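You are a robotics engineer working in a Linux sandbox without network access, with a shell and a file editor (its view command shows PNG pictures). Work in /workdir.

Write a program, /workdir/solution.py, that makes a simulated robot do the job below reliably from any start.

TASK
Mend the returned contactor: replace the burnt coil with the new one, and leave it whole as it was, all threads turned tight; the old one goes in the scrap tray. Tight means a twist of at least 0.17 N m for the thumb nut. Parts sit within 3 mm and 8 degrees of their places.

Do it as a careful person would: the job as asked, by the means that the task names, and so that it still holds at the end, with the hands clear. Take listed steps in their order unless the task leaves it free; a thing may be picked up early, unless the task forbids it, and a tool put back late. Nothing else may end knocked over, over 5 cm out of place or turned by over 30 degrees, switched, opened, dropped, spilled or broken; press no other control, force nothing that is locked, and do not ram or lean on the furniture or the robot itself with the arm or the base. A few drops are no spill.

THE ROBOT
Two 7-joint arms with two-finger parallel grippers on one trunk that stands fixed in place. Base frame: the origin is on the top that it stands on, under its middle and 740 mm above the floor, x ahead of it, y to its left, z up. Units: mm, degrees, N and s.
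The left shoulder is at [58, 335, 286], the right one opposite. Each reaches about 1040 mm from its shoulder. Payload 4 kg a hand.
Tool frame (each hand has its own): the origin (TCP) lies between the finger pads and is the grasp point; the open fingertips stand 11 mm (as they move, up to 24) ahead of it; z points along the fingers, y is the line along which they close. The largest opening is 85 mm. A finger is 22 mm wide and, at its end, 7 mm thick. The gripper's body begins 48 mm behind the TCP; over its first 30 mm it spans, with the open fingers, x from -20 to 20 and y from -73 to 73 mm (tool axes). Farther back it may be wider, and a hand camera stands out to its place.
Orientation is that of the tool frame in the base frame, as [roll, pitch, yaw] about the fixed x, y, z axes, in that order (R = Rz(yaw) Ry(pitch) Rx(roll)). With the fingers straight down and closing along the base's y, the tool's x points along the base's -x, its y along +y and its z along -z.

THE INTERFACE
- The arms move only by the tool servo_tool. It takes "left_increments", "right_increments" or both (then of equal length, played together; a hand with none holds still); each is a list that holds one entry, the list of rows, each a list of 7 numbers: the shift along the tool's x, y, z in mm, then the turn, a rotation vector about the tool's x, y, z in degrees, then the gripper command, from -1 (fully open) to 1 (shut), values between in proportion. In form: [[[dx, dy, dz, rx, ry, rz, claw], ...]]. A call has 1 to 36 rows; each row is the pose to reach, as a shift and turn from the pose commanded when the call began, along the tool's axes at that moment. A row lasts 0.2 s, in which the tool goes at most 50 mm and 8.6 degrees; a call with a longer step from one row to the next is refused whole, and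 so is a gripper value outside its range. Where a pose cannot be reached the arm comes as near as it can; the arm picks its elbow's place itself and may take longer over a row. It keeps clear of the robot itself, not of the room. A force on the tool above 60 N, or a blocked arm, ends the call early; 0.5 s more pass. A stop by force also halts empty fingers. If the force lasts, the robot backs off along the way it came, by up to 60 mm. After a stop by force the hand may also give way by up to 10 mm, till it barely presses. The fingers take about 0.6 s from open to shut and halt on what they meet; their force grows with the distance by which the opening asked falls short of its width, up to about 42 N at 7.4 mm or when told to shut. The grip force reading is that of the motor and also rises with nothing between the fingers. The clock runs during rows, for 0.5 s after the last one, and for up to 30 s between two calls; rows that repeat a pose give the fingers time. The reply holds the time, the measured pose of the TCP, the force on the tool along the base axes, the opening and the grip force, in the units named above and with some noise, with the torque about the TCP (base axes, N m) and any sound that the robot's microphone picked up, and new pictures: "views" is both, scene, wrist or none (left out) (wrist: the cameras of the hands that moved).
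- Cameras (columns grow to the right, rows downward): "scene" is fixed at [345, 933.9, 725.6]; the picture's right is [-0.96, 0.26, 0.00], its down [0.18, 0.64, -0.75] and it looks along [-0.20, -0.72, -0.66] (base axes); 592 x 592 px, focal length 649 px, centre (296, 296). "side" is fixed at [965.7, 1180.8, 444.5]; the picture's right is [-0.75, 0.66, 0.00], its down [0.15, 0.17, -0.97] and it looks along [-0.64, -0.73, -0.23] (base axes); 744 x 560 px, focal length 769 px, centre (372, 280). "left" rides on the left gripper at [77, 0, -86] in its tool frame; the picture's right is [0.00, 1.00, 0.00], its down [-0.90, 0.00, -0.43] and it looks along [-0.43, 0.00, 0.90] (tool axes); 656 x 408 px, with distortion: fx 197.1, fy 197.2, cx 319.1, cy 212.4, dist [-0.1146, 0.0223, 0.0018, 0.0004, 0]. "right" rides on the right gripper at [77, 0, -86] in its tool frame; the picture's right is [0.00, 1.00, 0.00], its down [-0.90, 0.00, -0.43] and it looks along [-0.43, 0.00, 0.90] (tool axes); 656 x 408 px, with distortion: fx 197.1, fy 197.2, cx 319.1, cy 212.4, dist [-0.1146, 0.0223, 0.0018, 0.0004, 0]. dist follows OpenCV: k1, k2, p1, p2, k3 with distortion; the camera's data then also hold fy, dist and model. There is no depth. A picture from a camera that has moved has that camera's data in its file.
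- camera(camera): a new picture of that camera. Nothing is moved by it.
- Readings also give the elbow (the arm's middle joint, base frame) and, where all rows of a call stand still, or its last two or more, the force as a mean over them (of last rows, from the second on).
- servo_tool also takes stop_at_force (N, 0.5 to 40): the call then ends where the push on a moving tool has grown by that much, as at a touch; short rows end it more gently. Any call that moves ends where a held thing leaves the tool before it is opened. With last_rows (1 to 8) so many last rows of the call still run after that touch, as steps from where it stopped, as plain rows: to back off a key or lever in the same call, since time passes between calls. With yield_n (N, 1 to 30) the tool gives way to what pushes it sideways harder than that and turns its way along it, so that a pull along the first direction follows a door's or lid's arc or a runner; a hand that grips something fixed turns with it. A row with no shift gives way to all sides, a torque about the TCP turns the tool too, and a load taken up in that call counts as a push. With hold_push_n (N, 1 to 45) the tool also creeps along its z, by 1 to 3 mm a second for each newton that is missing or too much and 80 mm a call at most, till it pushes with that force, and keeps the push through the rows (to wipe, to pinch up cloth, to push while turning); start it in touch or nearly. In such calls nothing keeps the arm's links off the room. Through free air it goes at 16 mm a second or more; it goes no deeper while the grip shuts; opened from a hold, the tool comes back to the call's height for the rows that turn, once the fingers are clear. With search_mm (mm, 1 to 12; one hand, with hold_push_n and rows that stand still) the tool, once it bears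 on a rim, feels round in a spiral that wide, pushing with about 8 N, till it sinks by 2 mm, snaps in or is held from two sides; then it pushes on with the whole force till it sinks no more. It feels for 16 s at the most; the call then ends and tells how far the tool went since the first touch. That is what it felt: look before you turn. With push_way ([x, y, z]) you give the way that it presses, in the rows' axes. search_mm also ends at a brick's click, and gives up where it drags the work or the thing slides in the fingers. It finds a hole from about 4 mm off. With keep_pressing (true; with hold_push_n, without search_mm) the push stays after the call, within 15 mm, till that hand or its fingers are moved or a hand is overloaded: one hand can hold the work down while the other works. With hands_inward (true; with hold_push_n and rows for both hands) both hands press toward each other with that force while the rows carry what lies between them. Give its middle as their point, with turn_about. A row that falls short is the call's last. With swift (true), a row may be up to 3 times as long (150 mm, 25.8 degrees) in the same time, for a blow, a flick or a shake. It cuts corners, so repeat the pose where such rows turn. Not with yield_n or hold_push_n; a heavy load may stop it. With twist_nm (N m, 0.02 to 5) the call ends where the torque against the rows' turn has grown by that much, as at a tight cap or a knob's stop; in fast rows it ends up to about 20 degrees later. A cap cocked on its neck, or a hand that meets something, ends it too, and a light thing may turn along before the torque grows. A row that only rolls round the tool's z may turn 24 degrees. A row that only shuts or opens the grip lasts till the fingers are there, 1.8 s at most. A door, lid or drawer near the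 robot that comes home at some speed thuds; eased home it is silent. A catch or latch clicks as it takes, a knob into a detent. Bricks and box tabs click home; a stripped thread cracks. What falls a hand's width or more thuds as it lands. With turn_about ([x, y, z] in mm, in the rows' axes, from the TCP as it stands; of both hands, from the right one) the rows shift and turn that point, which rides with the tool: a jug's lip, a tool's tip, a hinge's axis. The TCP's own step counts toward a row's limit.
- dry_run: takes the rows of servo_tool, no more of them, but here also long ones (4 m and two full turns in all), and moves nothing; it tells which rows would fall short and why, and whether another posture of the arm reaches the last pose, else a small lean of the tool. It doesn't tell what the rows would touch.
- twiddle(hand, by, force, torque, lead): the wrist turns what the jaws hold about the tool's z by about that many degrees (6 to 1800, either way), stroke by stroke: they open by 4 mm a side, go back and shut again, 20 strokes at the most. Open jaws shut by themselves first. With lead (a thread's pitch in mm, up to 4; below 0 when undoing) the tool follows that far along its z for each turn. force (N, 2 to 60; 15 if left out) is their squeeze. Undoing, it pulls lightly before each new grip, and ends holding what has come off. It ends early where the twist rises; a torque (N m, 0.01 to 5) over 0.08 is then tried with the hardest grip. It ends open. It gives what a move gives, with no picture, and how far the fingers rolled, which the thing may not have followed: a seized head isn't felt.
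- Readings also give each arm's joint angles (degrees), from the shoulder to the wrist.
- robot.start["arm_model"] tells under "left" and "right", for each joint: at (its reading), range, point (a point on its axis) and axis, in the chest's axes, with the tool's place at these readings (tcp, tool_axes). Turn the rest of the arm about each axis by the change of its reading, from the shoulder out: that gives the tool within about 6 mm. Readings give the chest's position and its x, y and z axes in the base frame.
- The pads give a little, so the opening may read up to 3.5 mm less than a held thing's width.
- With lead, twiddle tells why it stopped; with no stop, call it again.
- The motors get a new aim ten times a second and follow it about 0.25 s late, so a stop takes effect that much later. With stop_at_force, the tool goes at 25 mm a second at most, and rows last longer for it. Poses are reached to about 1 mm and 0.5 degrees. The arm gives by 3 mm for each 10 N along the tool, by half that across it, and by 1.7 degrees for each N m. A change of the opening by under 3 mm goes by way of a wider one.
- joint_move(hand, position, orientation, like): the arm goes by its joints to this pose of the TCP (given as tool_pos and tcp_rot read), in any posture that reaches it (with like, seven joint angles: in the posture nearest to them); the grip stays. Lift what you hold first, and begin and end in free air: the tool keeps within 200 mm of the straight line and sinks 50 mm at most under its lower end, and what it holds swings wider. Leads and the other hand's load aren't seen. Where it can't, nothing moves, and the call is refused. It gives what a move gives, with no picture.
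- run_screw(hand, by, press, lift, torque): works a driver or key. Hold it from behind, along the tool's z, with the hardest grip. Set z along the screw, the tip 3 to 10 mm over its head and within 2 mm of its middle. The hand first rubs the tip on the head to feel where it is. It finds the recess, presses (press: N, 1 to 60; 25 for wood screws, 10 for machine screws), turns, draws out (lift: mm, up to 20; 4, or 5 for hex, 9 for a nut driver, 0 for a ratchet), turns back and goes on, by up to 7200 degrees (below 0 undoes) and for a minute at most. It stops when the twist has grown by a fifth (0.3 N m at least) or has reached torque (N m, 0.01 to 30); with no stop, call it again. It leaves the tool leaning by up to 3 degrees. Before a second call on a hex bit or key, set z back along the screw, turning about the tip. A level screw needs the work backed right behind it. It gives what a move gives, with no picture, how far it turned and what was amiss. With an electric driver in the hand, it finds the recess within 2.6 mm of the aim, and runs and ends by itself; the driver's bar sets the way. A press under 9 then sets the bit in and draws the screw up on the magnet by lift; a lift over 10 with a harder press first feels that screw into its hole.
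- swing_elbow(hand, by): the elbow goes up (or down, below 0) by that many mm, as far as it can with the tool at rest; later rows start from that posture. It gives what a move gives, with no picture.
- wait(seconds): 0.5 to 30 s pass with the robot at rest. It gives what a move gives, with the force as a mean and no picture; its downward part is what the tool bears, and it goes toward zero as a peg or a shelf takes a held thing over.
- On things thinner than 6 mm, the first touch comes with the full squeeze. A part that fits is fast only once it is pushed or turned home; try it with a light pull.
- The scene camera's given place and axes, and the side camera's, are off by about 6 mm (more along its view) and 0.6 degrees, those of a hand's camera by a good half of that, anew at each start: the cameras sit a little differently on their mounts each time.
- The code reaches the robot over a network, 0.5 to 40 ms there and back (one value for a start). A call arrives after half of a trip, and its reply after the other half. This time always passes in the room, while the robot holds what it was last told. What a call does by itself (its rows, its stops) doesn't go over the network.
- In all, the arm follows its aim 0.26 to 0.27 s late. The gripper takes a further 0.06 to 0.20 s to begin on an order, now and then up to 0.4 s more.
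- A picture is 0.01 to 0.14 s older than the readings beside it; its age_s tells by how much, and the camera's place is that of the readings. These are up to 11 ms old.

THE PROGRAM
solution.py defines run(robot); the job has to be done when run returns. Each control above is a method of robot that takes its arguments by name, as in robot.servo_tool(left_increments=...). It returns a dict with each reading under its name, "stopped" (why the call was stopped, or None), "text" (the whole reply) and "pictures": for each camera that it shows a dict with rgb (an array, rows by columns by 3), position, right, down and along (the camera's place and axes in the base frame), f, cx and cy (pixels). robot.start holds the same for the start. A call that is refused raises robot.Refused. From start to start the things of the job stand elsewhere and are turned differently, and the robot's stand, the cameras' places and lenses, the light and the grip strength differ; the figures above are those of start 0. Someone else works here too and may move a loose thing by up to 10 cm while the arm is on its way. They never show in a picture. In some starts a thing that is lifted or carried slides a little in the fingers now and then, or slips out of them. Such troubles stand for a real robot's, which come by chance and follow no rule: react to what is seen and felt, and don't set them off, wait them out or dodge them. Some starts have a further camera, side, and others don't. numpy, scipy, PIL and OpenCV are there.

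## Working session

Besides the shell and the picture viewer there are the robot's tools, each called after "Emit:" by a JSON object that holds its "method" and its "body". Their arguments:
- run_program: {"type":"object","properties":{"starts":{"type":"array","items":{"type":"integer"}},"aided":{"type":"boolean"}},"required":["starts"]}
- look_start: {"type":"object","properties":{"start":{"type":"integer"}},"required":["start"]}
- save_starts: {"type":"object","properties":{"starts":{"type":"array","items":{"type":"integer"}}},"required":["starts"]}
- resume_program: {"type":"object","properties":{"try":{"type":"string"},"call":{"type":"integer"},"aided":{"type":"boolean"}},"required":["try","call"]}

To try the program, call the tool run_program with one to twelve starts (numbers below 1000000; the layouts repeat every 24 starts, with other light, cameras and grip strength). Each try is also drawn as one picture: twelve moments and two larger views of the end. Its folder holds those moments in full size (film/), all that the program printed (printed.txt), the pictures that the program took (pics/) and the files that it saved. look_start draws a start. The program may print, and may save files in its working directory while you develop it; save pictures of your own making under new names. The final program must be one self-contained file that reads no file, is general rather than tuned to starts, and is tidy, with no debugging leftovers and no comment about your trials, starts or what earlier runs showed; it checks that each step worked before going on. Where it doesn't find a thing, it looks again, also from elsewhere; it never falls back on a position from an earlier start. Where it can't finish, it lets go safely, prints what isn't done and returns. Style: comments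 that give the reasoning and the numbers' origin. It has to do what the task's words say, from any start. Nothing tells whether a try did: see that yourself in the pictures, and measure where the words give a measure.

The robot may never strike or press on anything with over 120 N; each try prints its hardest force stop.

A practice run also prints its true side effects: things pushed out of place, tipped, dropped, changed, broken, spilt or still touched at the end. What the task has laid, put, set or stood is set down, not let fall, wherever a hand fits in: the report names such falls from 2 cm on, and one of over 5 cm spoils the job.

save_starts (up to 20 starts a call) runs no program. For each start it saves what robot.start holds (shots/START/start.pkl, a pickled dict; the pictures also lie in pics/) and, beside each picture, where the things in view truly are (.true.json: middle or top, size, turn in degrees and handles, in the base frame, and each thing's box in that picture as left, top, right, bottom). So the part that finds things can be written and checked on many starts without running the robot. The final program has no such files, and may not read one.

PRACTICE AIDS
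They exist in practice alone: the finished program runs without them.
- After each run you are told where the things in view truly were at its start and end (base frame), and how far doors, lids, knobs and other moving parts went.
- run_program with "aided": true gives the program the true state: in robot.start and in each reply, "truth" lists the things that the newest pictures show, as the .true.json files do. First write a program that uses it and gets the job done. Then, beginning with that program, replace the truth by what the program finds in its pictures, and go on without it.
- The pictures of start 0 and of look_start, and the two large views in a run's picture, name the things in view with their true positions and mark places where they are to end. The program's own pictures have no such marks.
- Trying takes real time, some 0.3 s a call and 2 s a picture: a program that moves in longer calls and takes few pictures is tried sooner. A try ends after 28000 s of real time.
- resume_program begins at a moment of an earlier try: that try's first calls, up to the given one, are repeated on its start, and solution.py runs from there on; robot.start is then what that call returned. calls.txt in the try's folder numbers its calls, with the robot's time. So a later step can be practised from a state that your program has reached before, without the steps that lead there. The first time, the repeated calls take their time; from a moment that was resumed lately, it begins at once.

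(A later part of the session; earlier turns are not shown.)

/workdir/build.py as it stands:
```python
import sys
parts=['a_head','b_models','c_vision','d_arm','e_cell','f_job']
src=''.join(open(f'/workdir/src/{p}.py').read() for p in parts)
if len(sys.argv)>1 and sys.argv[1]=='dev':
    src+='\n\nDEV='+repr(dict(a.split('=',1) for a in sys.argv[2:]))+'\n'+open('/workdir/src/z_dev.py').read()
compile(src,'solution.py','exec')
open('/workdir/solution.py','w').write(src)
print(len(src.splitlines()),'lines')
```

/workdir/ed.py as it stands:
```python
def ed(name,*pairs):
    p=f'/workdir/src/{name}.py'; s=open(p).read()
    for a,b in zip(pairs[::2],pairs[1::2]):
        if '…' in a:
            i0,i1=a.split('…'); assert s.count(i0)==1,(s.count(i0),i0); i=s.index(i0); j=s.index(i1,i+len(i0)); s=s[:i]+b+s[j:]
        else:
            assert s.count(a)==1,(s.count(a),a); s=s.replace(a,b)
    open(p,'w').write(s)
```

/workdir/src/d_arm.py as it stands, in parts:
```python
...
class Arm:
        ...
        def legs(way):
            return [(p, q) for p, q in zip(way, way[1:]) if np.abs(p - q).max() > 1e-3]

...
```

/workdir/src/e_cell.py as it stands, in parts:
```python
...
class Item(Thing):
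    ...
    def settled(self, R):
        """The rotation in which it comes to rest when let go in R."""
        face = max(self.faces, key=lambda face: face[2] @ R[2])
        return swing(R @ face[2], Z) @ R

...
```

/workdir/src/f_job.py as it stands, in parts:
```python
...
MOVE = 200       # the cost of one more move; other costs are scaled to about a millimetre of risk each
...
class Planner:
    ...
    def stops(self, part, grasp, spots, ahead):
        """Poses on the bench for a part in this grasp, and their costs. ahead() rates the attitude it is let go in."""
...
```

```bash
cd /workdir && sed -n 1,380p src/f_job.py
```

```text
# ---------------------------------------------------------------------------
# Planning one pick and place.
# ---------------------------------------------------------------------------

# grasp: the tool's pose in the part's frame. goal: where the part goes. last: whether that ends its journey.
Grasp = namedtuple('Grasp', 'arm pose width opening cost')
Step = namedtuple('Step', 'grasp goal last')
Nudge = namedtuple('Nudge', 'arm tool shift on_top')
NUDGE = 45       # takes a part out of a corner
LIFT = 55        # a carried part clears small unknown things
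MOVE = 200       # the cost of one more move; other costs are scaled to about a millimetre of risk each
SLIDE = 30       # so far a part can slide before it leaves the pads
LEANS = (0, -15, 15, -30, 30, -38, 38, -45, 45, -51, 51)


def width_across(shape, axis):
    return np.ptp(shape.hull @ axis)


def resting(part, R, place=(0, 0, 0)):
    """The pose with this rotation in which the part stands on that place."""
    hull = (part.shape.hull - part.shape.centre) @ R.T
    return frame(place - R @ part.shape.centre - hull[:, 2].min() * Z, R)


def fitting_holds(part):
    """The grasps from above in which a part goes into and out of the housing, as in holds()."""
    # A slight lean, which still clears the studs, keeps the camera off a column beside the work.
    return [[(frame(part.grip, down(heading) @ rot(lean * Y)), width_across(part.shape, Y), 4.0 * lean)]
            for heading in range(0, 360, min(part.symmetry, 180)) for lean in (0, 7)]


@functools.lru_cache
def holds(part, up):
    """Lists of (grasp, width, cost) for a part with that side up. Each list is one way of
    holding the hand, with ever less of the part between the pads."""
    shape, pinches, up = part.shape, part.pinches, unit(up)
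    groups = fitting_holds(part) if angle_between(up, Z) < 25 else []
    if shape is NUT:    # any diameter will do that is level
        axes = [unit(np.cross(up, Z))] if abs(up[2]) < 0.97 else [rot(turn * Z) @ X for turn in range(0, 180, 30)]
        pinches = [(axis, pinches[0][1]) for axis in axes] + pinches[1:]
    for (axis, point), side, lean in itertools.product(pinches, (1, -1), LEANS):
        if abs(up @ axis) > 0.7:
            continue
        width, y = width_across(shape, axis), side * axis
        z = rot(lean * y) @ unit(np.cross(y, np.cross(y, up)))
        x = np.cross(y, z)
        # The pads are 37 mm long; near the bench only their lower corner can reach the part.
        surface = 100 - shape.cast(point - 100 * z, z[None])[0][0] if shape is HEAD else 0
        tips = [point + min(overlap, 30 - surface) * z + aside * x * np.sign(up @ x)
                for overlap, aside in ((11, 0), (6, 0), (3, 4), (2, 7))]
        R, cost = np.column_stack([x, y, z]), 30 + 0.3 * abs(lean)
        groups.append([(frame(tip - fingertip(width) * z, R), width, cost + 12 * k) for k, tip in enumerate(tips)])
    return groups


def releases(part, grasp):
    """The attitudes in which a part in this grasp can be let go on the bench, and their costs.

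    Let go short of lying flat, it tips the rest of the way itself, which spares the hand some lean."""
    axis, corners, ups = grasp.pose[:3, 1], part.shape.hull - part.shape.balance, []
    for face in sorted(part.faces, key=lambda face: abs(face[2] @ axis)):
        up = unit(face[2] - (face[2] @ axis) * axis)
        if abs(face[2] @ axis) > 0.3 or any(angle_between(up, other) < 20 for other in ups):
            continue
        ups.append(up)
        # It falls back to this face for as long as tilting it raises its centre of mass.
        tilts = {way: [rot(way * tilt * axis) @ up for tilt in range(0, 44, 4)] for way in (1, -1)}
        limits = {way: 4 * np.argmin(np.r_[np.diff((corners @ np.transpose(tilted)).min(0)) < 0, False])
                  for way, tilted in tilts.items()}
        way = max(tilts, key=lambda way: -tilts[way][1] @ grasp.pose[:3, 2])
        for tilt in (0, 12, 24):
            if tilt <= max(0, limits[way] - 10):
                yield swing(tilts[way][tilt // 4], Z), 3 * tilt + 3 * max(0, 24 - min(limits.values()))


class Planner:
    def __init__(self, cell):
        self.cell = cell
        self.bad_spots, self.nudged = [], []

    def spots(self, part):
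        """Free places on the bench, and their costs: near the contactor, but with room round them."""
        cell = self.cell
        local = np.array(list(itertools.product(range(-680, 681, 20), range(-160, 381, 20), [0])), float)
        places, reach = apply(cell.bench, local) * (1, 1, 0), norm(part.shape.size[:2]) / 2
        things = cell.things_but(part) + cell.fixtures()
        low, high = (gaps(places[:, None] + height * Z, reach, things) for height in (5, 100))
        free = low > 22
        for spot in self.bad_spots:
            free &= norm(places[:, :2] - spot[:2]) > reach + 30
        # Unknown things and the bench's edge show as something other than bare bench.
        rings = places[:, None, None] + np.array([[rot(turn * Z) @ X * r for turn in range(0, 360, 20)]
                                                  for r in (reach / 2, reach + 15, 90, 130)])
        bare = cell.bare(rings)
        free &= bare[:, :2].mean((1, 2)) > 0.85
        cost = (0.5 * norm(local) + (1 - bare.mean(2)) @ (400, 400, 150, 100)
                + 2 * np.maximum(0, 55 - low) + 1.5 * np.maximum(0, 110 - high))
        cost += 2 * np.maximum(0, 205 - cell.from_edge(places))    # a dropped part may roll that far
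        # The arms are cramped near their columns, and have to squeeze past the stand to get behind it.
        cost += 3 * np.maximum(0, 180 - np.min([norm(places[:, :2] - arm.shoulder[:2]) for arm in cell.arms], axis=0))
        cost += 2 * np.maximum(0, -places[:, 0] - 30)
        picked = []
        for i in np.flatnonzero(free)[np.argsort(cost[free])]:
            if not picked or norm(places[picked] - places[i]).min() > (35 if len(picked) < 30 else 70):
                picked.append(i)
        return places[picked], cost[picked]

    def stops(self, part, grasp, spots, ahead):
        """Poses on the bench for a part in this grasp, and their costs. ahead() rates the attitude it is let go in."""
        places, costs = spots
        options = [(R, cost + ahead(R)) for R, cost in releases(part, grasp)
                   if angle_between(R @ grasp.pose[:3, 2], -Z) < MAX_TILT]
        options = [(resting(part, self.cell.jig.pose[:3, :3] @ rot(yaw * Z) @ R), cost)
                   for R, cost in options if np.isfinite(cost) for yaw in range(0, 360, 30)]
        poses = np.tile(np.reshape([pose for pose, _ in options], (-1, 1, 4, 4)), (1, len(places), 1, 1))
        poses[..., :3, 3] += places
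        return poses.reshape(-1, 4, 4), np.add.outer([cost for _, cost in options], costs).ravel()

    def goals(self, part, grasp, where, spots):
        """The poses that would end the journey of a part in this grasp, and their costs."""
        cell = self.cell
        if where == 'aside':    # if it can be, upright, and so that the same move in reverse brings it back
            return self.stops(part, grasp, spots, lambda R: MOVE * (2 - (part.settled(R)[2, 2] > 0.99) - (R[2, 2] > 0.99)))
        if where == 'seat':
            fits = (grasp.arm is cell.worker and grasp.pose[2, 2] < -0.98 and norm(grasp.pose[:3, 3] - part.grip) < 7
                    and (abs(grasp.pose[1, 1]) > 0.9 or part.shape is NUT))
            turns = range(0, 360 * fits, part.symmetry)
            poses = [cell.housing.pose @ part.seat @ frame(R=rot(turn * Z)) for turn in turns]
            return np.reshape(poses, (-1, 4, 4)), np.array(turns) * (part.shape is not NUT)    # best as it was
        # In the tray any side may be up.
        local = np.array(list(itertools.product((0, -16, 16, -32, 32), (0, -18, 18), [4])), float)
        return self.stops(part, grasp, (apply(cell.tray.pose, local), norm(local)), lambda R: 0)

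    def obstacles(self, part, in_housing):
        """The fingers are known to fit round a part that is in its place."""
        return self.cell.things_but(part, *(self.cell.contactor() if in_housing else []))

    def grasps(self, part, pose, tried):
        """The ways to take the part where it lies, without those in tried, to which they are added."""
        cell, up = self.cell, tuple(pose[2, :3].round(3))
        fitted = part.fitted is not None and pose is part.pose
        groups = fitting_holds(part) if fitted else holds(part, up)
        group, grips, widths, costs = map(np.array, zip(*[(k, *option) for k, g in enumerate(groups) for option in g]))
        things, tools, found = self.obstacles(part, fitted), pose @ grips, {}
        for arm in [cell.worker] if fitted else cell.arms:
            room = np.min([arm.posture(t)[3] for t in (tools, backed(tools, APPROACH), shifted(tools, 50 * Z))], axis=0)
            new, crowding = np.array([(arm, up, k) not in tried for k in group]), arm.crowding(tools)
            for width in set(widths[new & (room > 0)]):
                some = np.flatnonzero(new & (room > 0) & (widths == width))
                some = some[arm.lowest(tools[some], width) > 0.8]
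                some = some[arm.clearance(tools[some], width, things) > 0.8] if len(some) else some
                for play in (22, 14, 8, 5):
                    if not len(some):
                        break
                    opening = min(85, width + play)
                    gap = arm.run_out(tools[some], opening, things)
                    free = (gap.min(0) > 1.5) & (gap[-1] > 6)
                    for i, least in zip(some[free], gap.min(0)[free]):
                        cost = (costs[i] + 2 * (22 - play) + 3 * max(0, 12 - least) + 3 * max(0, 12 - room[i])
                                + 2 * crowding[i] + 40 * (arm is not cell.worker))
                        found.setdefault((arm, up, group[i]), []).append(Grasp(arm, grips[i], width, opening, cost))
                    some = some[~free]
        tried.update(found)
        return [min(options, key=lambda grasp: grasp.cost) for options in found.values()]

    def steps(self, part, pose, grasp, goals, costs, in_housing=False):
        """Those of the goals that the arm can take the part to from its pose, with their costs, the cheapest first."""
        if not len(goals):
            return
        arm, things, tools = grasp.arm, self.obstacles(part, in_housing), goals @ grasp.pose
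        # Leaning fingers may meet the surface just before the part does; it then drops the rest.
        floor = (goals[:, 2, :3] @ part.shape.hull.T).min(1) + goals[:, 2, 3]
        drop = np.maximum(0, floor - arm.lowest(tools, grasp.width))
        tools[:, 2, 3] += drop
        ways = [shifted(tools, 100 * Z)] if in_housing else [shifted(tools, LIFT * Z), backed(tools, APPROACH)]
        _, _, roll, room = arm.posture(tools)
        room = np.min([room, *(arm.posture(way)[3] for way in ways)], axis=0)
        rolled, lean = np.abs(roll - arm.posture((pose @ grasp.pose)[None])[2]), angle_between(tools[:, :3, 2], -Z)
        total = (costs + grasp.cost + 3 * np.maximum(0, 12 - room) + 8 * drop + 3 * arm.crowding(tools)
                 + rolled / 8 + lean / 2)
        if in_housing and part.shape is NUT:    # from the side, the stud shows under the nut
            total += 30 * np.abs(tools[:, :3, 0] @ self.cell.housing.pose[:3, 0])
        order = np.argsort(total)
        order = order[(room[order] > 0) & (drop[order] < 3.5)]
        for start in range(0, len(order), 24):
            some = order[start:start + 24]
            gap = arm.run_out(tools[some], grasp.opening, things)
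            for i in some[(gap[0] > 2.5) & (gap[1:].min(0) > 7)]:
                yield total[i], tools[i] @ inv(grasp.pose)

    def plan(self, part, where, held=None):
        """The first of the fewest moves that bring the part there, or None (a best-first search)."""
        spots, queue, tried, visited, counter = self.spots(part), [], set(), set(), itertools.count()

        def ahead(R):
            """The moves that are left at least, overrated so that the search heads for the goal."""
            return 3 * MOVE * (1 + (where == 'seat') * np.ceil((angle_between(part.settled(R)[2], Z) - 1) / 110))

        def offer(steps, grasp, last, spent, first):
            for cost, goal in itertools.islice(steps, 1):
                heapq.heappush(queue, (spent + cost, next(counter), Step(grasp, goal, last), steps, spent, first))

        def expand(pose, grasps, spent, first):
            for grasp in grasps:
                goals = self.goals(part, grasp, where, spots)
                offer(self.steps(part, pose, grasp, *goals, where == 'seat'), grasp, True, spent, first)
            if not any(entry[2].last for entry in queue):
                for grasp in grasps:
                    stops = self.stops(part, grasp, spots, ahead)
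                    offer(self.steps(part, pose, grasp, *stops), grasp, False, spent, first)

        expand(part.pose, [held] if held else self.grasps(part, part.pose, set()), 0, None)
        while queue and len(visited) < 2500 and next(counter) < 60000:
            _, _, step, steps, spent, first = heapq.heappop(queue)
            if step.last:
                return first or step
            offer(steps, step.grasp, False, spent, first)
            place = apply(part.fallen(step.goal), part.shape.centre) * (1, 1, 0)
            rest = resting(part, part.standard(part.settled(step.goal[:3, :3])), place)
            key = (*np.rint(place / 10), *np.rint(4 * rest[:3, :3].ravel()))
            if key not in visited:
                visited.add(key)
                expand(rest, self.grasps(part, rest, tried), spent + MOVE, first or step)
        return None

    def ways_out(self, part):
        """The directions in which a part could be slid toward free bench, with their costs, the cheapest first."""
        things, load = self.cell.things_but(part) + self.cell.fixtures(), load_spheres(part.shape)
        ways = np.array([rot(turn * Z) @ X for turn in range(0, 360, 15)])
        body = apply(part.pose, load[:, :3]) + 2 * Z
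        swept = np.array([gaps(body + share * NUDGE * ways[:, None], load[:, 3], things) for share in (0, 0.2, 0.5, 1)])
        places, costs = self.spots(part)
        costs = (norm(part.centre + NUDGE * ways[:, None] - places) + 0.15 * costs).min(1, initial=1000)
        costs += 8 * np.maximum(0, np.minimum(swept[0], 0) - swept[1:]).sum(0)
        return [(costs[i], ways[i]) for i in np.argsort(costs)]

    def nudge(self, part):
        """How the shut fingertips can move a part that no grasp fits, or None.

        They push it from behind if there is room for them, and else drag it by its top."""
        cell, things, corners = self.cell, self.cell.things_but(part), apply(part.pose, part.shape.hull)
        leans = [0 * X] + [lean * rot(side * Z) @ X for lean in (18, 34, 48) for side in range(0, 360, 30)]
        hands = np.array([frame(R=rot(lean) @ down(heading)) for lean in leans for heading in range(0, 360, 30)])
        points, radii = cell.worker.spheres(hands, 0)
        lowest = (points[..., 2] - radii).argmin(1)
        hands[:, :3, 3] = radii[lowest, None] * Z - points[np.arange(len(hands)), lowest]    # their tips at the origin
        eye = part.centre + 100 * Z
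        top = eye - min(100, part.shape.cast(apply(inv(part.pose), eye), -part.pose[2:3, :3])[0][0]) * Z
        options = []
        for (cost, way), arm, on_top in itertools.product(self.ways_out(part)[:9], cell.arms, (False, True)):
            behind = 0 if on_top else ((part.centre - corners) @ way).max() + 15
            tools = shifted(hands, top if on_top else part.centre - behind * way - 3 * Z)
            shift = (NUDGE + 10 * (not on_top)) * way
            cost += 30 * on_top + 40 * (arm is not cell.worker)
            cost += 60 * sum(norm(place - part.centre) < 12 and way @ earlier > 0.8 and on_top == mode
                             for place, earlier, mode in self.nudged)
            if options and cost > min(option[0] for option in options):
                continue
            path = np.array([tools, backed(tools, APPROACH), shifted(tools, shift / 2), shifted(tools, shift)])
            gap = np.minimum(12, np.min([arm.posture(poses)[3] for poses in path], axis=0))
            for poses, obstacles in zip(path, [things + [part] * (not on_top)] * 2 + [things] * 2):
                if (gap > 1.5).any():
                    gap[gap > 1.5] = np.minimum(gap[gap > 1.5], arm.clearance(poses[gap > 1.5], 0, obstacles))
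            for tool, least in zip(path[0, gap > 1.5], gap[gap > 1.5]):
                risk = 3 * (12 - least) + 0.3 * angle_between(tool[:3, 2], -Z) + 2 * arm.crowding(tool[None])[0]
                options.append((cost + risk, Nudge(arm, tool, shift, on_top)))
        if not options:
            return None
        nudge = min(options, key=lambda option: option[0])[1]
        self.nudged.append((part.centre, unit(nudge.shift), nudge.on_top))
        return nudge


# ---------------------------------------------------------------------------
# The job.
# ---------------------------------------------------------------------------

THREAD = 6.2     # turns between a tight nut and a free one; the pitch is 1 mm
TIGHT = 0.25     # N m: three times the reading's noise above the 0.17 asked
FIRM = 5         # a nut is turned on for so many small steps at that twist, as the twist eases when left alone


class Job:
    def __init__(self, robot):
        self.cell = Cell(robot)
        self.planner = Planner(self.cell)
        self.grasp = None

    def persist(self, action, *arguments, tries=4):
        """Repeats an action till it ends without a mishap."""
        for arm in self.cell.arms:
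            arm.barred.clear()
        blocked = 0
        for _ in range(tries):
            try:
                return action(*arguments)
            except Mishap as mishap:
                trouble = mishap
            print(f'Trying again: {trouble}.')
            self.withdraw()
            blocked += isinstance(trouble, NoWay)
            if blocked == 2:
                blocked = -1
                with contextlib.suppress(Mishap):
                    self.cell.untangle()
        raise Stuck(str(trouble))

    def withdraw(self):
        """Lets things come to rest, and takes empty hands straight back out of wherever they are."""
        self.cell.call('wait', seconds=1.5)
        for arm in self.cell.arms:
            with contextlib.suppress(Mishap):
                arm.aim = arm.pose
                if not arm.held and arm.opening < arm.reading('grip_width') - 1:
                    arm.set_fingers(arm.reading('grip_width') + 12)
                for _ in range(0 if arm.held else 4):
                    tools = np.array([arm.aim, backed(arm.aim, 30)])
                    now, then = arm.clearance(tools, arm.opening, self.cell.things_but())
                    if now > 25 or then < min(now, 8) - 3 or arm.aim[2, 3] > 200:
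                        break
                    arm.slide(tools[1], 10)

    # -- picking and placing ------------------------------------------------------

    def measure(self, part, arm):
        """Checks from the hand that a part is still where it was. Returns how far it was off."""
        view, before = arm.look(), part.centre
        if part.fitted is None:
            return self.cell.confirm(part, [view])
        self.cell.track_contactor([view])
        self.cell.confirm(part, [view])
        return norm(part.centre - before)

    def close_in(self, part, grasp):
        """Brings the open fingers round a part, looking before and after in case it has been moved."""
        arm = grasp.arm
        if abs(arm.opening - grasp.opening) > 1:
            arm.set_fingers(grasp.opening)
        above = max(APPROACH, 145 - part.pose[2, 3] - part.grip[2] if part.fitted is not None else 0)
        arm.travel(backed(part.pose @ grasp.pose, above))
        self.measure(part, arm)
        tool = part.pose @ grasp.pose
        arm.slide(backed(tool, above), 5)
        if arm.slide(tool, 5, force=5) and norm(arm.pose[:3, 3] - tool[:3, 3]) > 3:
            # A falling part may have knocked others about.
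            for doubtful in self.cell.neighbours(part):
                doubtful.sure = False
            if part.fitted is None:
                arm.barred.append(tool)
            raise Mishap(f'the fingers met something beside the {part.name}')
        if self.measure(part, arm) > 3:
            raise Mishap(f'the {part.name} has shifted')
        if norm((part.pose @ grasp.pose - arm.pose)[:3, 3]) > 1:
            arm.slide(part.pose @ grasp.pose, 1, force=5)

    def take(self, part, grasp):
        """Shuts the fingers on the part, which that centres between them."""
        arm = grasp.arm
        miss = (inv(arm.pose) @ part.pose @ grasp.pose)[:3, 3] * (1, 0, 1)
        # The pads give, so the opening may read up to 3.5 mm under the part's width.
        if not -6 < arm.set_fingers(grasp.width - SQUEEZE) - grasp.width < 2.5:
            arm.set_fingers(grasp.opening)
            part.sure = False
            raise Mishap(f'the fingers did not close on the {part.name}')
        arm.held, arm.hold, self.grasp = part, shifted(inv(grasp.pose), miss), grasp

    def pick(self, part, grasp):
        arm = grasp.arm
        self.close_in(part, grasp)
        self.take(part, grasp)
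        self.lift(arm)

    def lift(self, arm):
        """Straight up: out of the housing and over its studs, or off the bench."""
        part, cell = arm.held, self.cell
        low = apply(part.pose, part.shape.hull)[:, 2].min()
        inside = HOUSING.distance(apply(inv(cell.housing.pose), part.centre * (1, 1, 0) + 15 * Z)) < 15
```

```bash
cd /workdir && sed -n 380,745p src/f_job.py
```

```text
        inside = HOUSING.distance(apply(inv(cell.housing.pose), part.centre * (1, 1, 0) + 15 * Z)) < 15
        clear = max(130, low + 10) if inside else low + LIFT
        goal = shifted(arm.aim, (clear - low) * Z)
        part.fitted = None
        if inside:
            arm.slide(shifted(arm.aim, min(part.entry + 3, clear - low) * Z), 3)
        arm.slide(goal, 10)
        # A part that has slid in the fingers hangs too low to be carried off.
        seen = self.check_hold(arm, arm.look())
        sag = clear - apply(part.pose, part.shape.hull)[:, 2].min() if seen else SLIDE
        if sag > 3:
            arm.slide(shifted(arm.aim, sag * Z), 5)

    def check_hold(self, arm, view):
        """Measures how the part sits in the fingers, as it may have slid. Says whether that could be seen."""
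        part, tool, others = arm.held, arm.pose, self.cell.things_but()
        view = copy.copy(view)
        view.near = [thing for thing in view.near if thing.name != 'held']

        def refined(slide, turn, spread):
            part.pose = shifted(turned(tool @ arm.hold, turn * tool[:3, 1], tool[:3, 3]), -slide * Z)
            fit(part, [view], others, spread)
            return self.cell.quality(part, [view], others) - abs(turn) / 600, part.pose

        results = [refined(slide, 0, PINCHED) for slide in (0, 5)]
        if max(score for score, _ in results) < part.enough + 0.05:
            results += [refined(slide, turn, SWUNG) for slide in range(0, SLIDE, 7) for turn in (0, -15, 15, -30, 30)]
        score, pose = max(results, key=lambda result: result[0])
        if score > 0.8 * SEEN:
            arm.hold = inv(tool) @ pose
        part.pose = tool @ arm.hold
        return score > 0.8 * SEEN

    def release(self, arm):
        part, arm.held = arm.held, None
        arm.set_fingers(self.grasp.opening)
        return part

    def set_down(self, part, step, in_tray):
        cell, arm = self.cell, step.grasp.arm
        goal, tray = step.goal, cell.tray.pose
        arm.travel(shifted(goal @ inv(arm.hold), LIFT * Z))
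        view = arm.look()
        leeway = 6 if self.check_hold(arm, view) else SLIDE + 10
        if in_tray:
            cell.confirm(cell.tray, [view])
            goal = cell.tray.pose @ inv(tray) @ goal
        tool = goal @ inv(arm.hold)
        arm.slide(shifted(tool, (arm.aim[2, 3] - tool[2, 3]) * Z), 5)
        touched = (arm.slide(shifted(tool, (leeway - 1) * Z), 5, force=4)
                   or arm.slide(shifted(tool, -leeway * Z), 1, force=3))
        if not touched or arm.pose[2, 3] - tool[2, 3] > leeway:
            arm.slide(shifted(arm.aim, 35 * Z), 10)
            self.planner.bad_spots.append(goal[:3, 3])
            cell.tray.sure &= not in_tray
            raise Mishap(f'the place for the {part.name} is not clear')
        self.release(arm)
        place = apply(part.fallen(part.pose), part.shape.centre) * (1, 1, 0) + 4 * in_tray * Z
        part.pose = resting(part, part.settled(part.pose[:3, :3]), place)
        arm.slide(backed(arm.aim, APPROACH), 15)
        with contextlib.suppress(Mishap):
            cell.confirm(part, [arm.look()])

    def insert(self, part, step):
        """Lowers the held part into its place, feeling round if it catches."""
        cell, arm = self.cell, step.grasp.arm
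        turn = frame(R=(inv(cell.housing.pose) @ step.goal)[:3, :3])

        def tool_at(rise):
            return shifted(cell.housing.pose @ part.seat @ turn @ inv(arm.hold), rise * Z)

        # A part is tight on the stud only after turning; till then it rests on the thread's start.
        home, clear = THREAD * (part.shape is NUT), 132 - part.seat[2, 3]
        # From straight above, the held part hides much of the housing.
        views = [arm.look()] if arm.try_travel(tool_at(clear + 5) @ frame(-50 * X)) else []
        arm.travel(tool_at(clear))
        views.append(arm.look())
        if not self.check_hold(arm, views[-1]) or tilt_of(arm.hold @ self.grasp.pose) > 6:
            raise Mishap(f'the {part.name} has shifted in the fingers')
        cell.track_contactor(views)
        arm.slide(tool_at(clear), 5)
        rise = part.entry + 3
        try:
            if arm.slide(tool_at(rise), 5, force=5):
                raise Mishap(f'the {part.name} met something above its place')
            views.append(arm.look())
            self.check_hold(arm, views[-1])
            cell.track_contactor(views)
            arm.slide(tool_at(rise), 1)
            for width in (1.5, 1.5, 2.5, 2.5, 0):
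                arm.slide(tool_at(home - 3), 1.2, force=3)
                if part.pose[2, 3] - part.seat[2, 3] < home + 2:
                    break
                if not width:
                    raise Mishap(f'the {part.name} does not go in')
                self.feel_in(arm, width)
        except Mishap:
            if arm.held:
                arm.slide(shifted(arm.aim, (clear + part.seat[2, 3] - part.pose[2, 3]) * Z), 5)
            raise
        self.release(arm)
        part.fitted = shifted(part.seat @ turn, home * Z)
        cell.place_housing(cell.housing.pose)
        arm.slide(shifted(arm.aim, (165 - arm.aim[2, 3]) * Z), 12)
        self.check_seat(part, arm)

    @staticmethod
    def feel_in(arm, width):
        """Circles out and back under a push too light to drag the jig, which slides at 8 N."""
        radii = width * np.minimum(np.linspace(0.3, 1.1, 30), np.linspace(5, 0, 30))
        arm.send([[*(rot(50 * k * Z) @ X * r)[:2], 0, 0, 0, 0.5 * r * np.sin(0.6 * k), arm.opening]
                  for k, r in enumerate(radii)], hold_push_n=3)

    def check_seat(self, part, arm):
        cell, view = self.cell, arm.look()
        cell.track_contactor([view])
        seat, others, scores = part.pose, cell.things_but(part), []
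        # One picture fixes a pose only loosely, so it counts as askew only if that fits clearly better.
        for spread, reaches in (((0.7, 0.7, 0.7, 0.7, 0.7, 2), (3, 2, 2)), ((2, 2, 2, 3, 3, 3), (6, 4, 3, 2, 2))):
            part.pose = seat
            fit(part, [view], others, spread, reaches)
            scores.append(cell.quality(part, [view], others))
        off, part.pose = inv(seat) @ part.pose, seat
        if max(scores) < SEEN or scores[1] > scores[0] + 0.08 and (norm(off[:3, 3]) > 3 or tilt_of(off) > 6):
            part.sure = False
            cell.locate(part)
            off = inv(seat) @ part.pose
            askew = min(abs(wrap(bearing(off[:3, 0]) - turn)) for turn in range(0, 360, part.symmetry))
            if part.fitted is None or norm(off[:3, 3]) > 2.5 or part.shape is not NUT and askew > 6:
                raise Mishap(f'the {part.name} does not sit right')
            part.pose, part.fitted = seat, inv(cell.housing.pose) @ seat

    def nudge(self, part):
        """Slides a part out of a tight spot, with less force than would drag the jig."""
        nudge = self.planner.nudge(part)
        if not nudge:
            return
        arm, tool, shift, on_top = nudge
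        arm.set_fingers(0)
        arm.travel(backed(tool, APPROACH))
        self.measure(part, arm)
        part.sure = False
        if not on_top:
            if not arm.slide(tool, 4, force=4):
                arm.slide(shifted(tool, shift), 3, force=5)
        elif arm.slide(shifted(tool, 4 * Z), 4, force=3) or arm.slide(shifted(tool, -8 * Z), 1, force=3):
            arm.slide(shifted(arm.aim, shift), 3, hold_push_n=4, push_way=(-arm.aim[2, :3]).tolist())
        arm.slide(shifted(backed(arm.aim, 12), -2 * unit(shift)), 4)

    def next_step(self, part, where, holder=None):
        held = self.grasp._replace(pose=inv(holder.hold)) if holder else None
        step = self.planner.plan(part, where, held)
        if not step:
            if not holder and part.fitted is None:
                self.nudge(part)
            # What was barred may have come free, and the part may not lie as was thought.
            self.planner.bad_spots.clear()
            for arm in self.cell.arms:
                arm.barred.clear()
            part.sure = bool(holder)
            raise Mishap(f'there is no way to move the {part.name}')
        return step

    def move(self, part, where):
        """Takes a part 'aside', into the 'tray' or to its 'seat', by as many steps as that needs."""
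        cell = self.cell
        for _ in range(8):
            arm = next((arm for arm in cell.arms if arm.held), None)
            if where == 'tray' and not cell.tray.sure:
                self.find(cell.tray)
            if not arm and not part.sure:
                cell.locate(part)
            for other in cell.neighbours(part)[1:]:
                if not arm and not other.sure:
                    cell.locate(other)
            if where == 'aside' and not arm and not cell.on_jig(part, 15) and part.centre[2] < 55:
                return
            if arm and where == 'seat':    # it would not go in, so it is gripped anew
                self.set_down(part, self.next_step(part, 'aside', arm), False)
                continue
            step = self.next_step(part, where, arm)
            if not arm:
                self.pick(part, step.grasp)
            if step.last and where == 'seat':
                return self.insert(part, step)
            self.set_down(part, step, step.last and where == 'tray')
            if step.last and where == 'tray':
                if not part.sure:
                    cell.locate(part)
                if (np.abs(apply(inv(cell.tray.pose), part.centre)) < (68, 53, 32)).all():
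                    return
        raise Mishap(f'the {part.name} could not be brought to its place')

    def find(self, item):
        cell = self.cell
        if item.pose is None or not cell.examine(item, item.centre, cell.things_but(item)):
            item.pose = None
            cell.search(item)

    # -- the thumb nuts -------------------------------------------------------------

    def nut_grasp(self, nut):
        """The grasp in the middle of the longest stroke that the arm has room for, and that stroke."""
        arm, width = self.cell.worker, width_across(NUT, Y)
        grasps = np.array([frame(nut.grip, down(heading)) for heading in range(0, 360, 6)])
        tools = nut.pose @ grasps
        _, _, roll, room = arm.posture(tools)
        gap = arm.clearance(tools, width + 10, self.planner.obstacles(nut, True))
        free = (room > 0) & (np.abs(roll) < 155) & (gap > 2)
        run = max((list(run) for ok, run in itertools.groupby(np.argsort(roll), free.__getitem__) if ok),
                  key=len, default=[])
        if not run:
            raise Mishap('there is no room to turn a thumb nut')
        while len(run) > 37:    # 216 degrees, there and back, fit into one call
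            run.pop(0 if abs(roll[run[0]]) > abs(roll[run[-1]]) else -1)
        # Only the robot itself makes a run short, and there the servo knows best how far it can go.
        return Grasp(arm, grasps[run[len(run) // 2]], width, width + 14, 0), max(72.0, 12.0 * ((len(run) - 1) // 2))

    def start_turning(self, nut, way):
        """Puts the open fingers round the nut, rolled back for a stroke. Returns the grasp and the stroke."""
        grasp, angle = self.nut_grasp(nut)
        self.close_in(nut, grasp)
        back, ahead = (grasp.arm.room_to_roll(side * way * angle / 2) for side in (-1, 1))
        if way * (ahead - back) < 20:
            raise Mishap('there is no room to turn a thumb nut')
        grasp.arm.roll(back)
        return grasp._replace(pose=grasp.pose @ frame(R=rot(back * Z))), abs(ahead - back)

    def stroke(self, nut, arm, angle, stride=24, **options):
        """Grips the nut, turns it by the angle (clockwise above zero), lets go and turns back."""
        shut, wide = width_across(NUT, Y) - 6, width_across(NUT, Y) + 10
        turns = np.linspace(0, angle, int(np.ceil(abs(angle) / stride)) + 1)
        raised = nut.fitted[2, 3] - nut.seat[2, 3]
        sink = raised - np.clip(raised - turns / 360, 0, THREAD)
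        rows = [[0, 0, z, 0, 0, turn, shut] for z, turn in zip(sink, turns)]
        rows.append(rows[-1])
        back = np.linspace(angle, 0, int(np.ceil(abs(angle) / 24)) + 1)
        rows += [[0, 0, sink[-1], 0, 0, turn, wide] for turn in back]
        stopped = arm.send(rows, **options)
        if not stopped:
            nut.fitted = shifted(nut.fitted, -sink[-1] * Z)
            nut.pose = self.cell.housing.pose @ nut.fitted
        return stopped

    def unscrew(self, nut):
        cell = self.cell
        if not nut.sure:
            cell.locate(nut)
        if nut.fitted is None:
            return
        grasp, angle = self.start_turning(nut, -1)
        arm = grasp.arm
        left = 360 * (THREAD - (nut.fitted[2, 3] - nut.seat[2, 3]) + 0.5)
        for _ in range(8):
            while left > 1:
                if self.stroke(nut, arm, -min(angle, left)):
                    raise Mishap('the hand was stopped while undoing a thumb nut')
                left -= min(angle, left)
            # A light pull tells whether it is off its thread; a harder one would lift the housing.
            tool = arm.aim
            self.take(nut, grasp)
            if not arm.slide(shifted(tool, 5 * Z), 0.5, force=3):
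                return self.lift(arm)
            arm.slide(tool, 1)
            self.release(arm)
            left = 360
        raise Stuck('a thumb nut does not come off')

    def tighten(self, nut):
        cell = self.cell
        if not nut.sure:
            cell.locate(nut)
        if nut.fitted is None:
            self.move(nut, 'seat')
        grasp, angle = self.start_turning(nut, 1)
        arm = grasp.arm
        rest = np.mean([cell.call('wait', seconds=0.5)[f'{arm.name}_ft_torque'][2] for _ in range(4)])
        turned_by = firm = 0
        while turned_by < 360 * (THREAD + 4):
            # The stop acts 0.25 s late, so the last turn is taken slowly.
            fast = nut.fitted[2, 3] - nut.seat[2, 3] > 0.6 + angle / 360
            stroke = angle if fast else min(168, max(angle - 30, angle / 2))    # leaves room to draw it up
            start = arm.aim
            turned_by += stroke
            if not self.stroke(nut, arm, stroke, 24 if fast else 7, twist_nm=0.2 if fast else 0.12):
                continue
            firm += self.draw_up(arm, start, angle, rest, FIRM - firm)
            if firm == FIRM:
                break
            arm.set_fingers(grasp.opening)
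            self.roll_to(arm, start)
        if firm < 2:
            raise Mishap('a thumb nut does not get tight')
        arm.set_fingers(grasp.opening)
        arm.slide(shifted(arm.aim, 40 * Z), 12)
        nut.fitted = frame(nut.seat[:3, 3], nut.fitted[:3, :3])
        try:
            self.check_seat(nut, arm)
        except Mishap:
            # Tight short of its seat, it has started askew, and must come off to go on anew.
            if nut.fitted is not None and nut.fitted[2, 3] - nut.seat[2, 3] > 2.5:
                self.unscrew(nut)
            raise

    def draw_up(self, arm, start, angle, rest, wanted):
        """Turns on in small steps with the hardest grip. Returns how many of them took a twist of TIGHT.

        The pads slip round the nut at about twice that, so it cannot be overdone."""
        arm.set_fingers(0)
        left, firm = angle - (rotvec(start[:3, :3].T @ arm.aim[:3, :3])[2] + 30) % 360 + 30, 0
        for _ in range(int(min(left, 60) / 3)):
            if firm < wanted:
                arm.send([[0, 0, 0, 0, 0, 3, 0]])
                firm += int(arm.reading('ft_torque')[2] - rest > TIGHT)
        return firm

    @staticmethod
    def roll_to(arm, tool):
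        """Turns back to the start of a stroke, the way it came."""
        turn = (rotvec(tool[:3, :3].T @ arm.aim[:3, :3])[2] + 30) % 360 - 30
        arm.send([[0, 0, 0, 0, 0, -t, arm.opening] for t in np.linspace(0, turn, 12)])
        arm.slide(tool, 1)

    # -- all of it --------------------------------------------------------------------

    def tasks(self):
        cell = self.cell
        tasks = [('find the contactor', cell.survey), ('find the new coil', self.find, cell.new_coil)]
        for nut in cell.nuts:
            tasks += [('undo a thumb nut', self.unscrew, nut), ('lay the nut aside', self.move, nut, 'aside')]
        tasks += [('lift off the head', self.move, cell.head, 'aside'),
                  ('lift out the armature', self.move, cell.armature, 'aside'),
                  ('put the burnt coil in the scrap tray', self.move, cell.burnt_coil, 'tray')]
        for part in (cell.new_coil, cell.armature, cell.head):
            tasks.append((f'fit the {part.name}', self.move, part, 'seat'))
        return tasks + [('put on and tighten a thumb nut', self.tighten, nut) for nut in cell.nuts]

    def let_go(self):
        """Sets down whatever is still held, and raises the hands."""
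        cell = self.cell
        for arm in cell.arms:
            with contextlib.suppress(Mishap, Stuck):
                if arm.held:
                    self.set_down(arm.held, self.next_step(arm.held, 'aside', arm), False)
            with contextlib.suppress(Mishap):
                if arm.held:
                    arm.slide(shifted(arm.aim, -arm.aim[2, 3] * Z), 3, force=3)
                    self.release(arm)
        self.withdraw()
        for arm in cell.arms:
            with contextlib.suppress(Mishap):
                if arm.aim[2, 3] < 220:
                    arm.travel(shifted(arm.aim, (240 - arm.aim[2, 3]) * Z))


def run(robot):
    job = Job(robot)
    tasks = job.tasks()
    try:
        while tasks:
            job.persist(*tasks[0][1:], tries=12)
            tasks.pop(0)
        print('The contactor is mended.')
    except (Stuck, robot.Refused) as reason:
        print(f'Stopped: {reason}. Not done: ' + '; '.join(task[0] for task in tasks) + '.')
    job.let_go()
```

```bash
cd /workdir && cp -r src src_bak7 && python3 - <<'E'
from ed import ed
ed('d_arm', """            plain = (way for way in ways if way[1][2] <= max(ceiling, a[2], b[2]) and all(test(*leg) for leg in legs(way)))
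""", """            low = (way for way in ways if way[1][2] <= max(ceiling, a[2], b[2]))
            plain = (way for way in low if all(test(*leg) for leg in legs(way)))
""")
ed('f_job', """            return self.stops(part, grasp, spots, lambda R: MOVE * (2 - (part.settled(R)[2, 2] > 0.99) - (R[2, 2] > 0.99)))
""", """            return self.stops(part, grasp, spots, lambda R: MOVE * sum(S[2, 2] <= 0.99 for S in (R, part.settled(R))))
""")
E
awk 'length>120 {print FILENAME": "FNR": "length}' src/[a-f]_*.py; nproc
(OMP_NUM_THREADS=1 timeout 560 python3 mock.py all > m1.txt 2>&1 &) ; OMP_NUM_THREADS=1 timeout 560 python3 mock.py all 0.2 1 > m2.txt 2>&1; tail -30 m1.txt; echo ------; tail -40 m2.txt
```

```text
2
0 right ok lifts 11 drops 0 nudges 0 t 622 cpu 17 tight 3.4 other 26 strokes [120.0, 216.0] {} edge [155, 95, 170, 143, 136] len 3135 rows 202 mean h 88 >160: 0 [148, 138, 132, 130, 137]
1 left ok lifts 10 drops 0 nudges 0 t 553 cpu 6 tight 25.5 other 3 strokes [216.0, 216.0] {} edge [185, 235, 235, 235, 235] len 2844 rows 177 mean h 99 >160: 0 [137, 140, 137, 130, 137]
2 left ok lifts 11 drops 0 nudges 0 t 666 cpu 19 tight 4.6 other 24 strokes [216.0, 72.0] {} edge [115, 115, 235, 118, 97] len 3606 rows 253 mean h 88 >160: 0 [137, 151, 132, 130, 132]
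3 left ok lifts 10 drops 0 nudges 0 t 560 cpu 5 tight 90.8 other 2 strokes [216.0, 216.0] {} edge [185, 235, 215, 231, 116] len 3338 rows 206 mean h 98 >160: 0 [142, 137, 137, 130, 137]
4 right ok lifts 11 drops 0 nudges 0 t 587 cpu 8 tight -3.0 other 13 strokes [216.0, 168.0] {} edge [185, 235, 235, 195, 235] len 2816 rows 187 mean h 100 >160: 0 [137, 137, 137, 130, 137]
5 left ok lifts 11 drops 0 nudges 0 t 609 cpu 20 tight 4.8 other 4 strokes [216.0, 72.0] {} edge [115, 131, 235, 160, 81] len 2675 rows 191 mean h 104 >160: 0 [137, 154, 132, 130, 132]
6 left ok lifts 10 drops 0 nudges 0 t 562 cpu 5 tight 40.8 other 3 strokes [216.0, 216.0] {} edge [185, 235, 215, 212, 164] len 2978 rows 195 mean h 104 >160: 0 [142, 140, 137, 130, 137]
7 left ok lifts 10 drops 0 nudges 0 t 547 cpu 6 tight 109.5 other 2 strokes [216.0, 216.0] {} edge [185, 235, 235, 235, 235] len 3007 rows 189 mean h 90 >160: 0 [137, 137, 137, 130, 132]
8 right ok lifts 11 drops 0 nudges 0 t 621 cpu 12 tight -2.9 other 22 strokes [216.0, 168.0] {} edge [185, 235, 235, 187, 235] len 3778 rows 252 mean h 88 >160: 0 [137, 137, 137, 130, 132]
9 left ok lifts 10 drops 0 nudges 0 t 558 cpu 6 tight 43.0 other 2 strokes [216.0, 216.0] {} edge [185, 235, 235, 235, 119] len 2977 rows 210 mean h 95 >160: 0 [137, 137, 137, 130, 137]
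10 right ok lifts 11 drops 0 nudges 0 t 589 cpu 9 tight -3.0 other 10 strokes [216.0, 168.0] {} edge [185, 235, 235, 206, 235] len 2812 rows 190 mean h 96 >160: 0 [137, 137, 137, 130, 137]
11 left ok lifts 10 drops 0 nudges 0 t 541 cpu 4 tight 83.9 other 2 strokes [216.0, 216.0] {} edge [185, 235, 235, 235, 235] len 3020 rows 193 mean h 91 >160: 0 [137, 137, 137, 130, 137]
12 left ok lifts 10 drops 0 nudges 0 t 544 cpu 4 tight 74.0 other 1 strokes [216.0, 216.0] {} edge [185, 235, 235, 228, 112] len 2937 rows 202 mean h 94 >160: 0 [142, 137, 137, 130, 132]
13 right ok lifts 11 drops 0 nudges 0 t 582 cpu 8 tight -3.1 other 11 strokes [216.0, 168.0] {} edge [185, 235, 235, 173, 235] len 2792 rows 180 mean h 96 >160: 0 [137, 137, 137, 153, 133]
14 right ok lifts 11 drops 0 nudges 0 t 608 cpu 12 tight 3.6 other 25 strokes [120.0, 216.0] {} edge [185, 115, 95, 163, 185] len 2600 rows 172 mean h 94 >160: 0 [148, 137, 137, 130, 132]
16 right ok lifts 11 drops 0 nudges 0 t 597 cpu 8 tight -2.9 other 11 strokes [216.0, 168.0] {} edge [185, 235, 235, 215, 235] len 3579 rows 230 mean h 92 >160: 0 [137, 137, 137, 130, 132]
17 left ok lifts 10 drops 0 nudges 0 t 546 cpu 4 tight 45.2 other 2 strokes [216.0, 216.0] {} edge [185, 235, 235, 235, 235] len 2981 rows 181 mean h 95 >160: 0 [137, 137, 137, 130, 137]
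18 right ok lifts 11 drops 0 nudges 0 t 650 cpu 26 tight 7.0 other 26 strokes [120.0, 216.0] {} edge [115, 141, 125, 97, 159] len 3851 rows 275 mean h 114 >160: 0 [137, 154, 152, 147, 157]
19 left ok lifts 10 drops 0 nudges 0 t 551 cpu 4 tight 34.5 other 2 strokes [216.0, 216.0] {} edge [185, 235, 235, 196, 173] len 2560 rows 166 mean h 93 >160: 0 [137, 137, 137, 130, 137]
20 left ok lifts 10 drops 0 nudges 0 t 554 cpu 4 tight 61.8 other 1 strokes [216.0, 216.0] {} edge [185, 235, 235, 235, 235] len 3184 rows 194 mean h 91 >160: 0 [137, 137, 132, 130, 137]
21 right ok lifts 11 drops 0 nudges 0 t 601 cpu 7 tight -3.0 other 26 strokes [216.0, 168.0] {} edge [185, 235, 235, 185, 235] len 2768 rows 183 mean h 96 >160: 0 [137, 137, 137, 155, 137]
22 right ok lifts 11 drops 0 nudges 0 t 629 cpu 16 tight -3.1 other 25 strokes [216.0, 168.0] {} edge [185, 235, 235, 193, 235] len 3823 rows 253 mean h 94 >160: 0 [137, 154, 142, 130, 137]
23 left ok lifts 10 drops 0 nudges 0 t 557 cpu 5 tight 70.6 other 2 strokes [216.0, 216.0] {} edge [185, 235, 215, 234, 235] len 3515 rows 220 mean h 94 >160: 0 [137, 154, 137, 130, 137]
------
0 right ok lifts 15 drops 3 nudges 1 t 856 cpu 37 tight 3.4 other 59 strokes [120.0, 216.0] {'there is no way to move the armature.': 1} edge [118, 115, 189, 143, 186] len 4315 rows 271 mean h 75 >160: 0 [148, 138, 132, 130, 132]
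1 left ok lifts 16 drops 3 nudges 0 t 717 cpu 12 tight 43.9 other 28 strokes [216.0, 216.0] {} edge [185, 235, 235, 235, 235] len 3046 rows 199 mean h 91 >160: 0 [137, 140, 137, 130, 137]
2 left ok lifts 12 drops 1 nudges 0 t 721 cpu 23 tight 4.6 other 32 strokes [216.0, 72.0] {} edge [115, 115, 135, 118, 97] len 3885 rows 280 mean h 84 >160: 0 [137, 150, 132, 130, 132]
3 left ok lifts 10 drops 0 nudges 0 t 560 cpu 6 tight 90.8 other 2 strokes [216.0, 216.0] {} edge [185, 235, 215, 231, 116] len 3338 rows 206 mean h 98 >160: 0 [142, 137, 137, 130, 137]
4 right ok lifts 18 drops 4 nudges 0 t 826 cpu 25 tight -3.0 other 29 strokes [216.0, 168.0] {} edge [185, 235, 235, 195, 235] len 3683 rows 284 mean h 74 >160: 0 [137, 137, 137, 130, 137]
5 left ok lifts 12 drops 1 nudges 0 t 639 cpu 20 tight 4.8 other 6 strokes [216.0, 72.0] {} edge [115, 131, 235, 125, 81] len 2725 rows 188 mean h 100 >160: 0 [137, 154, 132, 59, 132]
6 left ok lifts 12 drops 1 nudges 0 t 624 cpu 9 tight 27.7 other 15 strokes [216.0, 216.0] {} edge [185, 235, 139, 212, 164] len 3307 rows 237 mean h 94 >160: 0 [142, 140, 137, 130, 137]
7 left ok lifts 14 drops 3 nudges 0 t 649 cpu 10 tight 109.5 other 2 strokes [216.0, 216.0] {} edge [185, 235, 235, 127, 235] len 3405 rows 221 mean h 81 >160: 0 [137, 137, 132, 81, 132]
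8 right ok lifts 11 drops 0 nudges 0 t 621 cpu 11 tight -2.9 other 22 strokes [216.0, 168.0] {} edge [185, 235, 235, 187, 235] len 3778 rows 252 mean h 88 >160: 0 [137, 137, 137, 130, 132]
9 left ok lifts 13 drops 2 nudges 0 t 683 cpu 22 tight 21.4 other 17 strokes [216.0, 216.0] {} edge [185, 212, 235, 235, 119] len 4245 rows 305 mean h 77 >160: 0 [137, 141, 137, 130, 137]
10 right ok lifts 20 drops 4 nudges 0 t 916 cpu 31 tight -3.0 other 66 strokes [216.0, 168.0] {} edge [185, 235, 235, 206, 235] len 6120 rows 435 mean h 68 >160: 0 [137, 137, 137, 130, 137]
11 left ok lifts 13 drops 2 nudges 0 t 637 cpu 8 tight 83.9 other 2 strokes [216.0, 216.0] {} edge [185, 235, 235, 235, 235] len 2808 rows 181 mean h 87 >160: 0 [137, 137, 137, 130, 137]
12 left ok lifts 21 drops 7 nudges 0 t 890 cpu 16 tight 31.5 other 11 strokes [216.0, 216.0] {} edge [185, 150, 235, 228, 112] len 3791 rows 308 mean h 71 >160: 0 [142, 137, 137, 130, 132]
13 right ok lifts 17 drops 3 nudges 0 t 771 cpu 18 tight -3.1 other 31 strokes [216.0, 168.0] {} edge [185, 235, 235, 173, 235] len 3326 rows 253 mean h 81 >160: 0 [137, 137, 137, 153, 137]
14 right ok lifts 26 drops 9 nudges 1 t 1195 cpu 89 tight 3.6 other 102 strokes [120.0, 216.0] {'the left arm has no free way.': 1, 'there is no way to move the thumb nut.': 1} edge [98, 115, 77, 163, 186] len 7423 rows 523 mean h 76 >160: 15 [148, 137, 232, 130, 132]
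16 right ok lifts 16 drops 4 nudges 0 t 816 cpu 25 tight -2.9 other 52 strokes [216.0, 168.0] {} edge [125, 235, 235, 215, 231] len 4067 rows 282 mean h 91 >160: 12 [226, 137, 137, 130, 137]
17 left ok lifts 11 drops 1 nudges 0 t 565 cpu 5 tight 45.2 other 2 strokes [216.0, 216.0] {} edge [185, 235, 235, 235, 235] len 2906 rows 185 mean h 92 >160: 0 [137, 137, 137, 130, 137]
18 right ok lifts 16 drops 4 nudges 0 t 886 cpu 70 tight 7.0 other 74 strokes [120.0, 216.0] {} edge [84, -163, 125, 90, 159] len 7063 rows 471 mean h 79 >160: 0 [144, 154, 152, 130, 157]
19 left ok lifts 11 drops 1 nudges 0 t 592 cpu 9 tight 43.1 other 15 strokes [216.0, 216.0] {} edge [161, 235, 235, 196, 173] len 2913 rows 181 mean h 92 >160: 0 [137, 137, 137, 130, 137]
20 left ok lifts 10 drops 0 nudges 0 t 554 cpu 5 tight 61.8 other 1 strokes [216.0, 216.0] {} edge [185, 235, 235, 235, 235] len 3184 rows 194 mean h 91 >160: 0 [137, 137, 132, 130, 137]
21 right ok lifts 13 drops 3 nudges 0 t 681 cpu 12 tight -3.0 other 39 strokes [216.0, 168.0] {} edge [185, 235, 235, 185, 223] len 3057 rows 198 mean h 93 >160: 0 [137, 137, 137, 155, 137]
22 right ok lifts 20 drops 7 nudges 1 t 955 cpu 45 tight -3.1 other 50 strokes [216.0, 168.0] {'there is no way to move the thumb nut.': 1} edge [185, 235, 235, 193, 235] len 4766 rows 328 mean h 120 >160: 72 [267, 137, 150, 130, 277]
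23 left ok lifts 11 drops 2 nudges 0 t 603 cpu 5 tight 65.2 other 4 strokes [216.0, 216.0] {} edge [185, 235, 149, 203, 235] len 2714 rows 175 mean h 99 >160: 0 [137, 154, 137, 59, 137]
```

```bash
cd /workdir && python3 build.py dev limit=5000
```

```text
2534 lines
```

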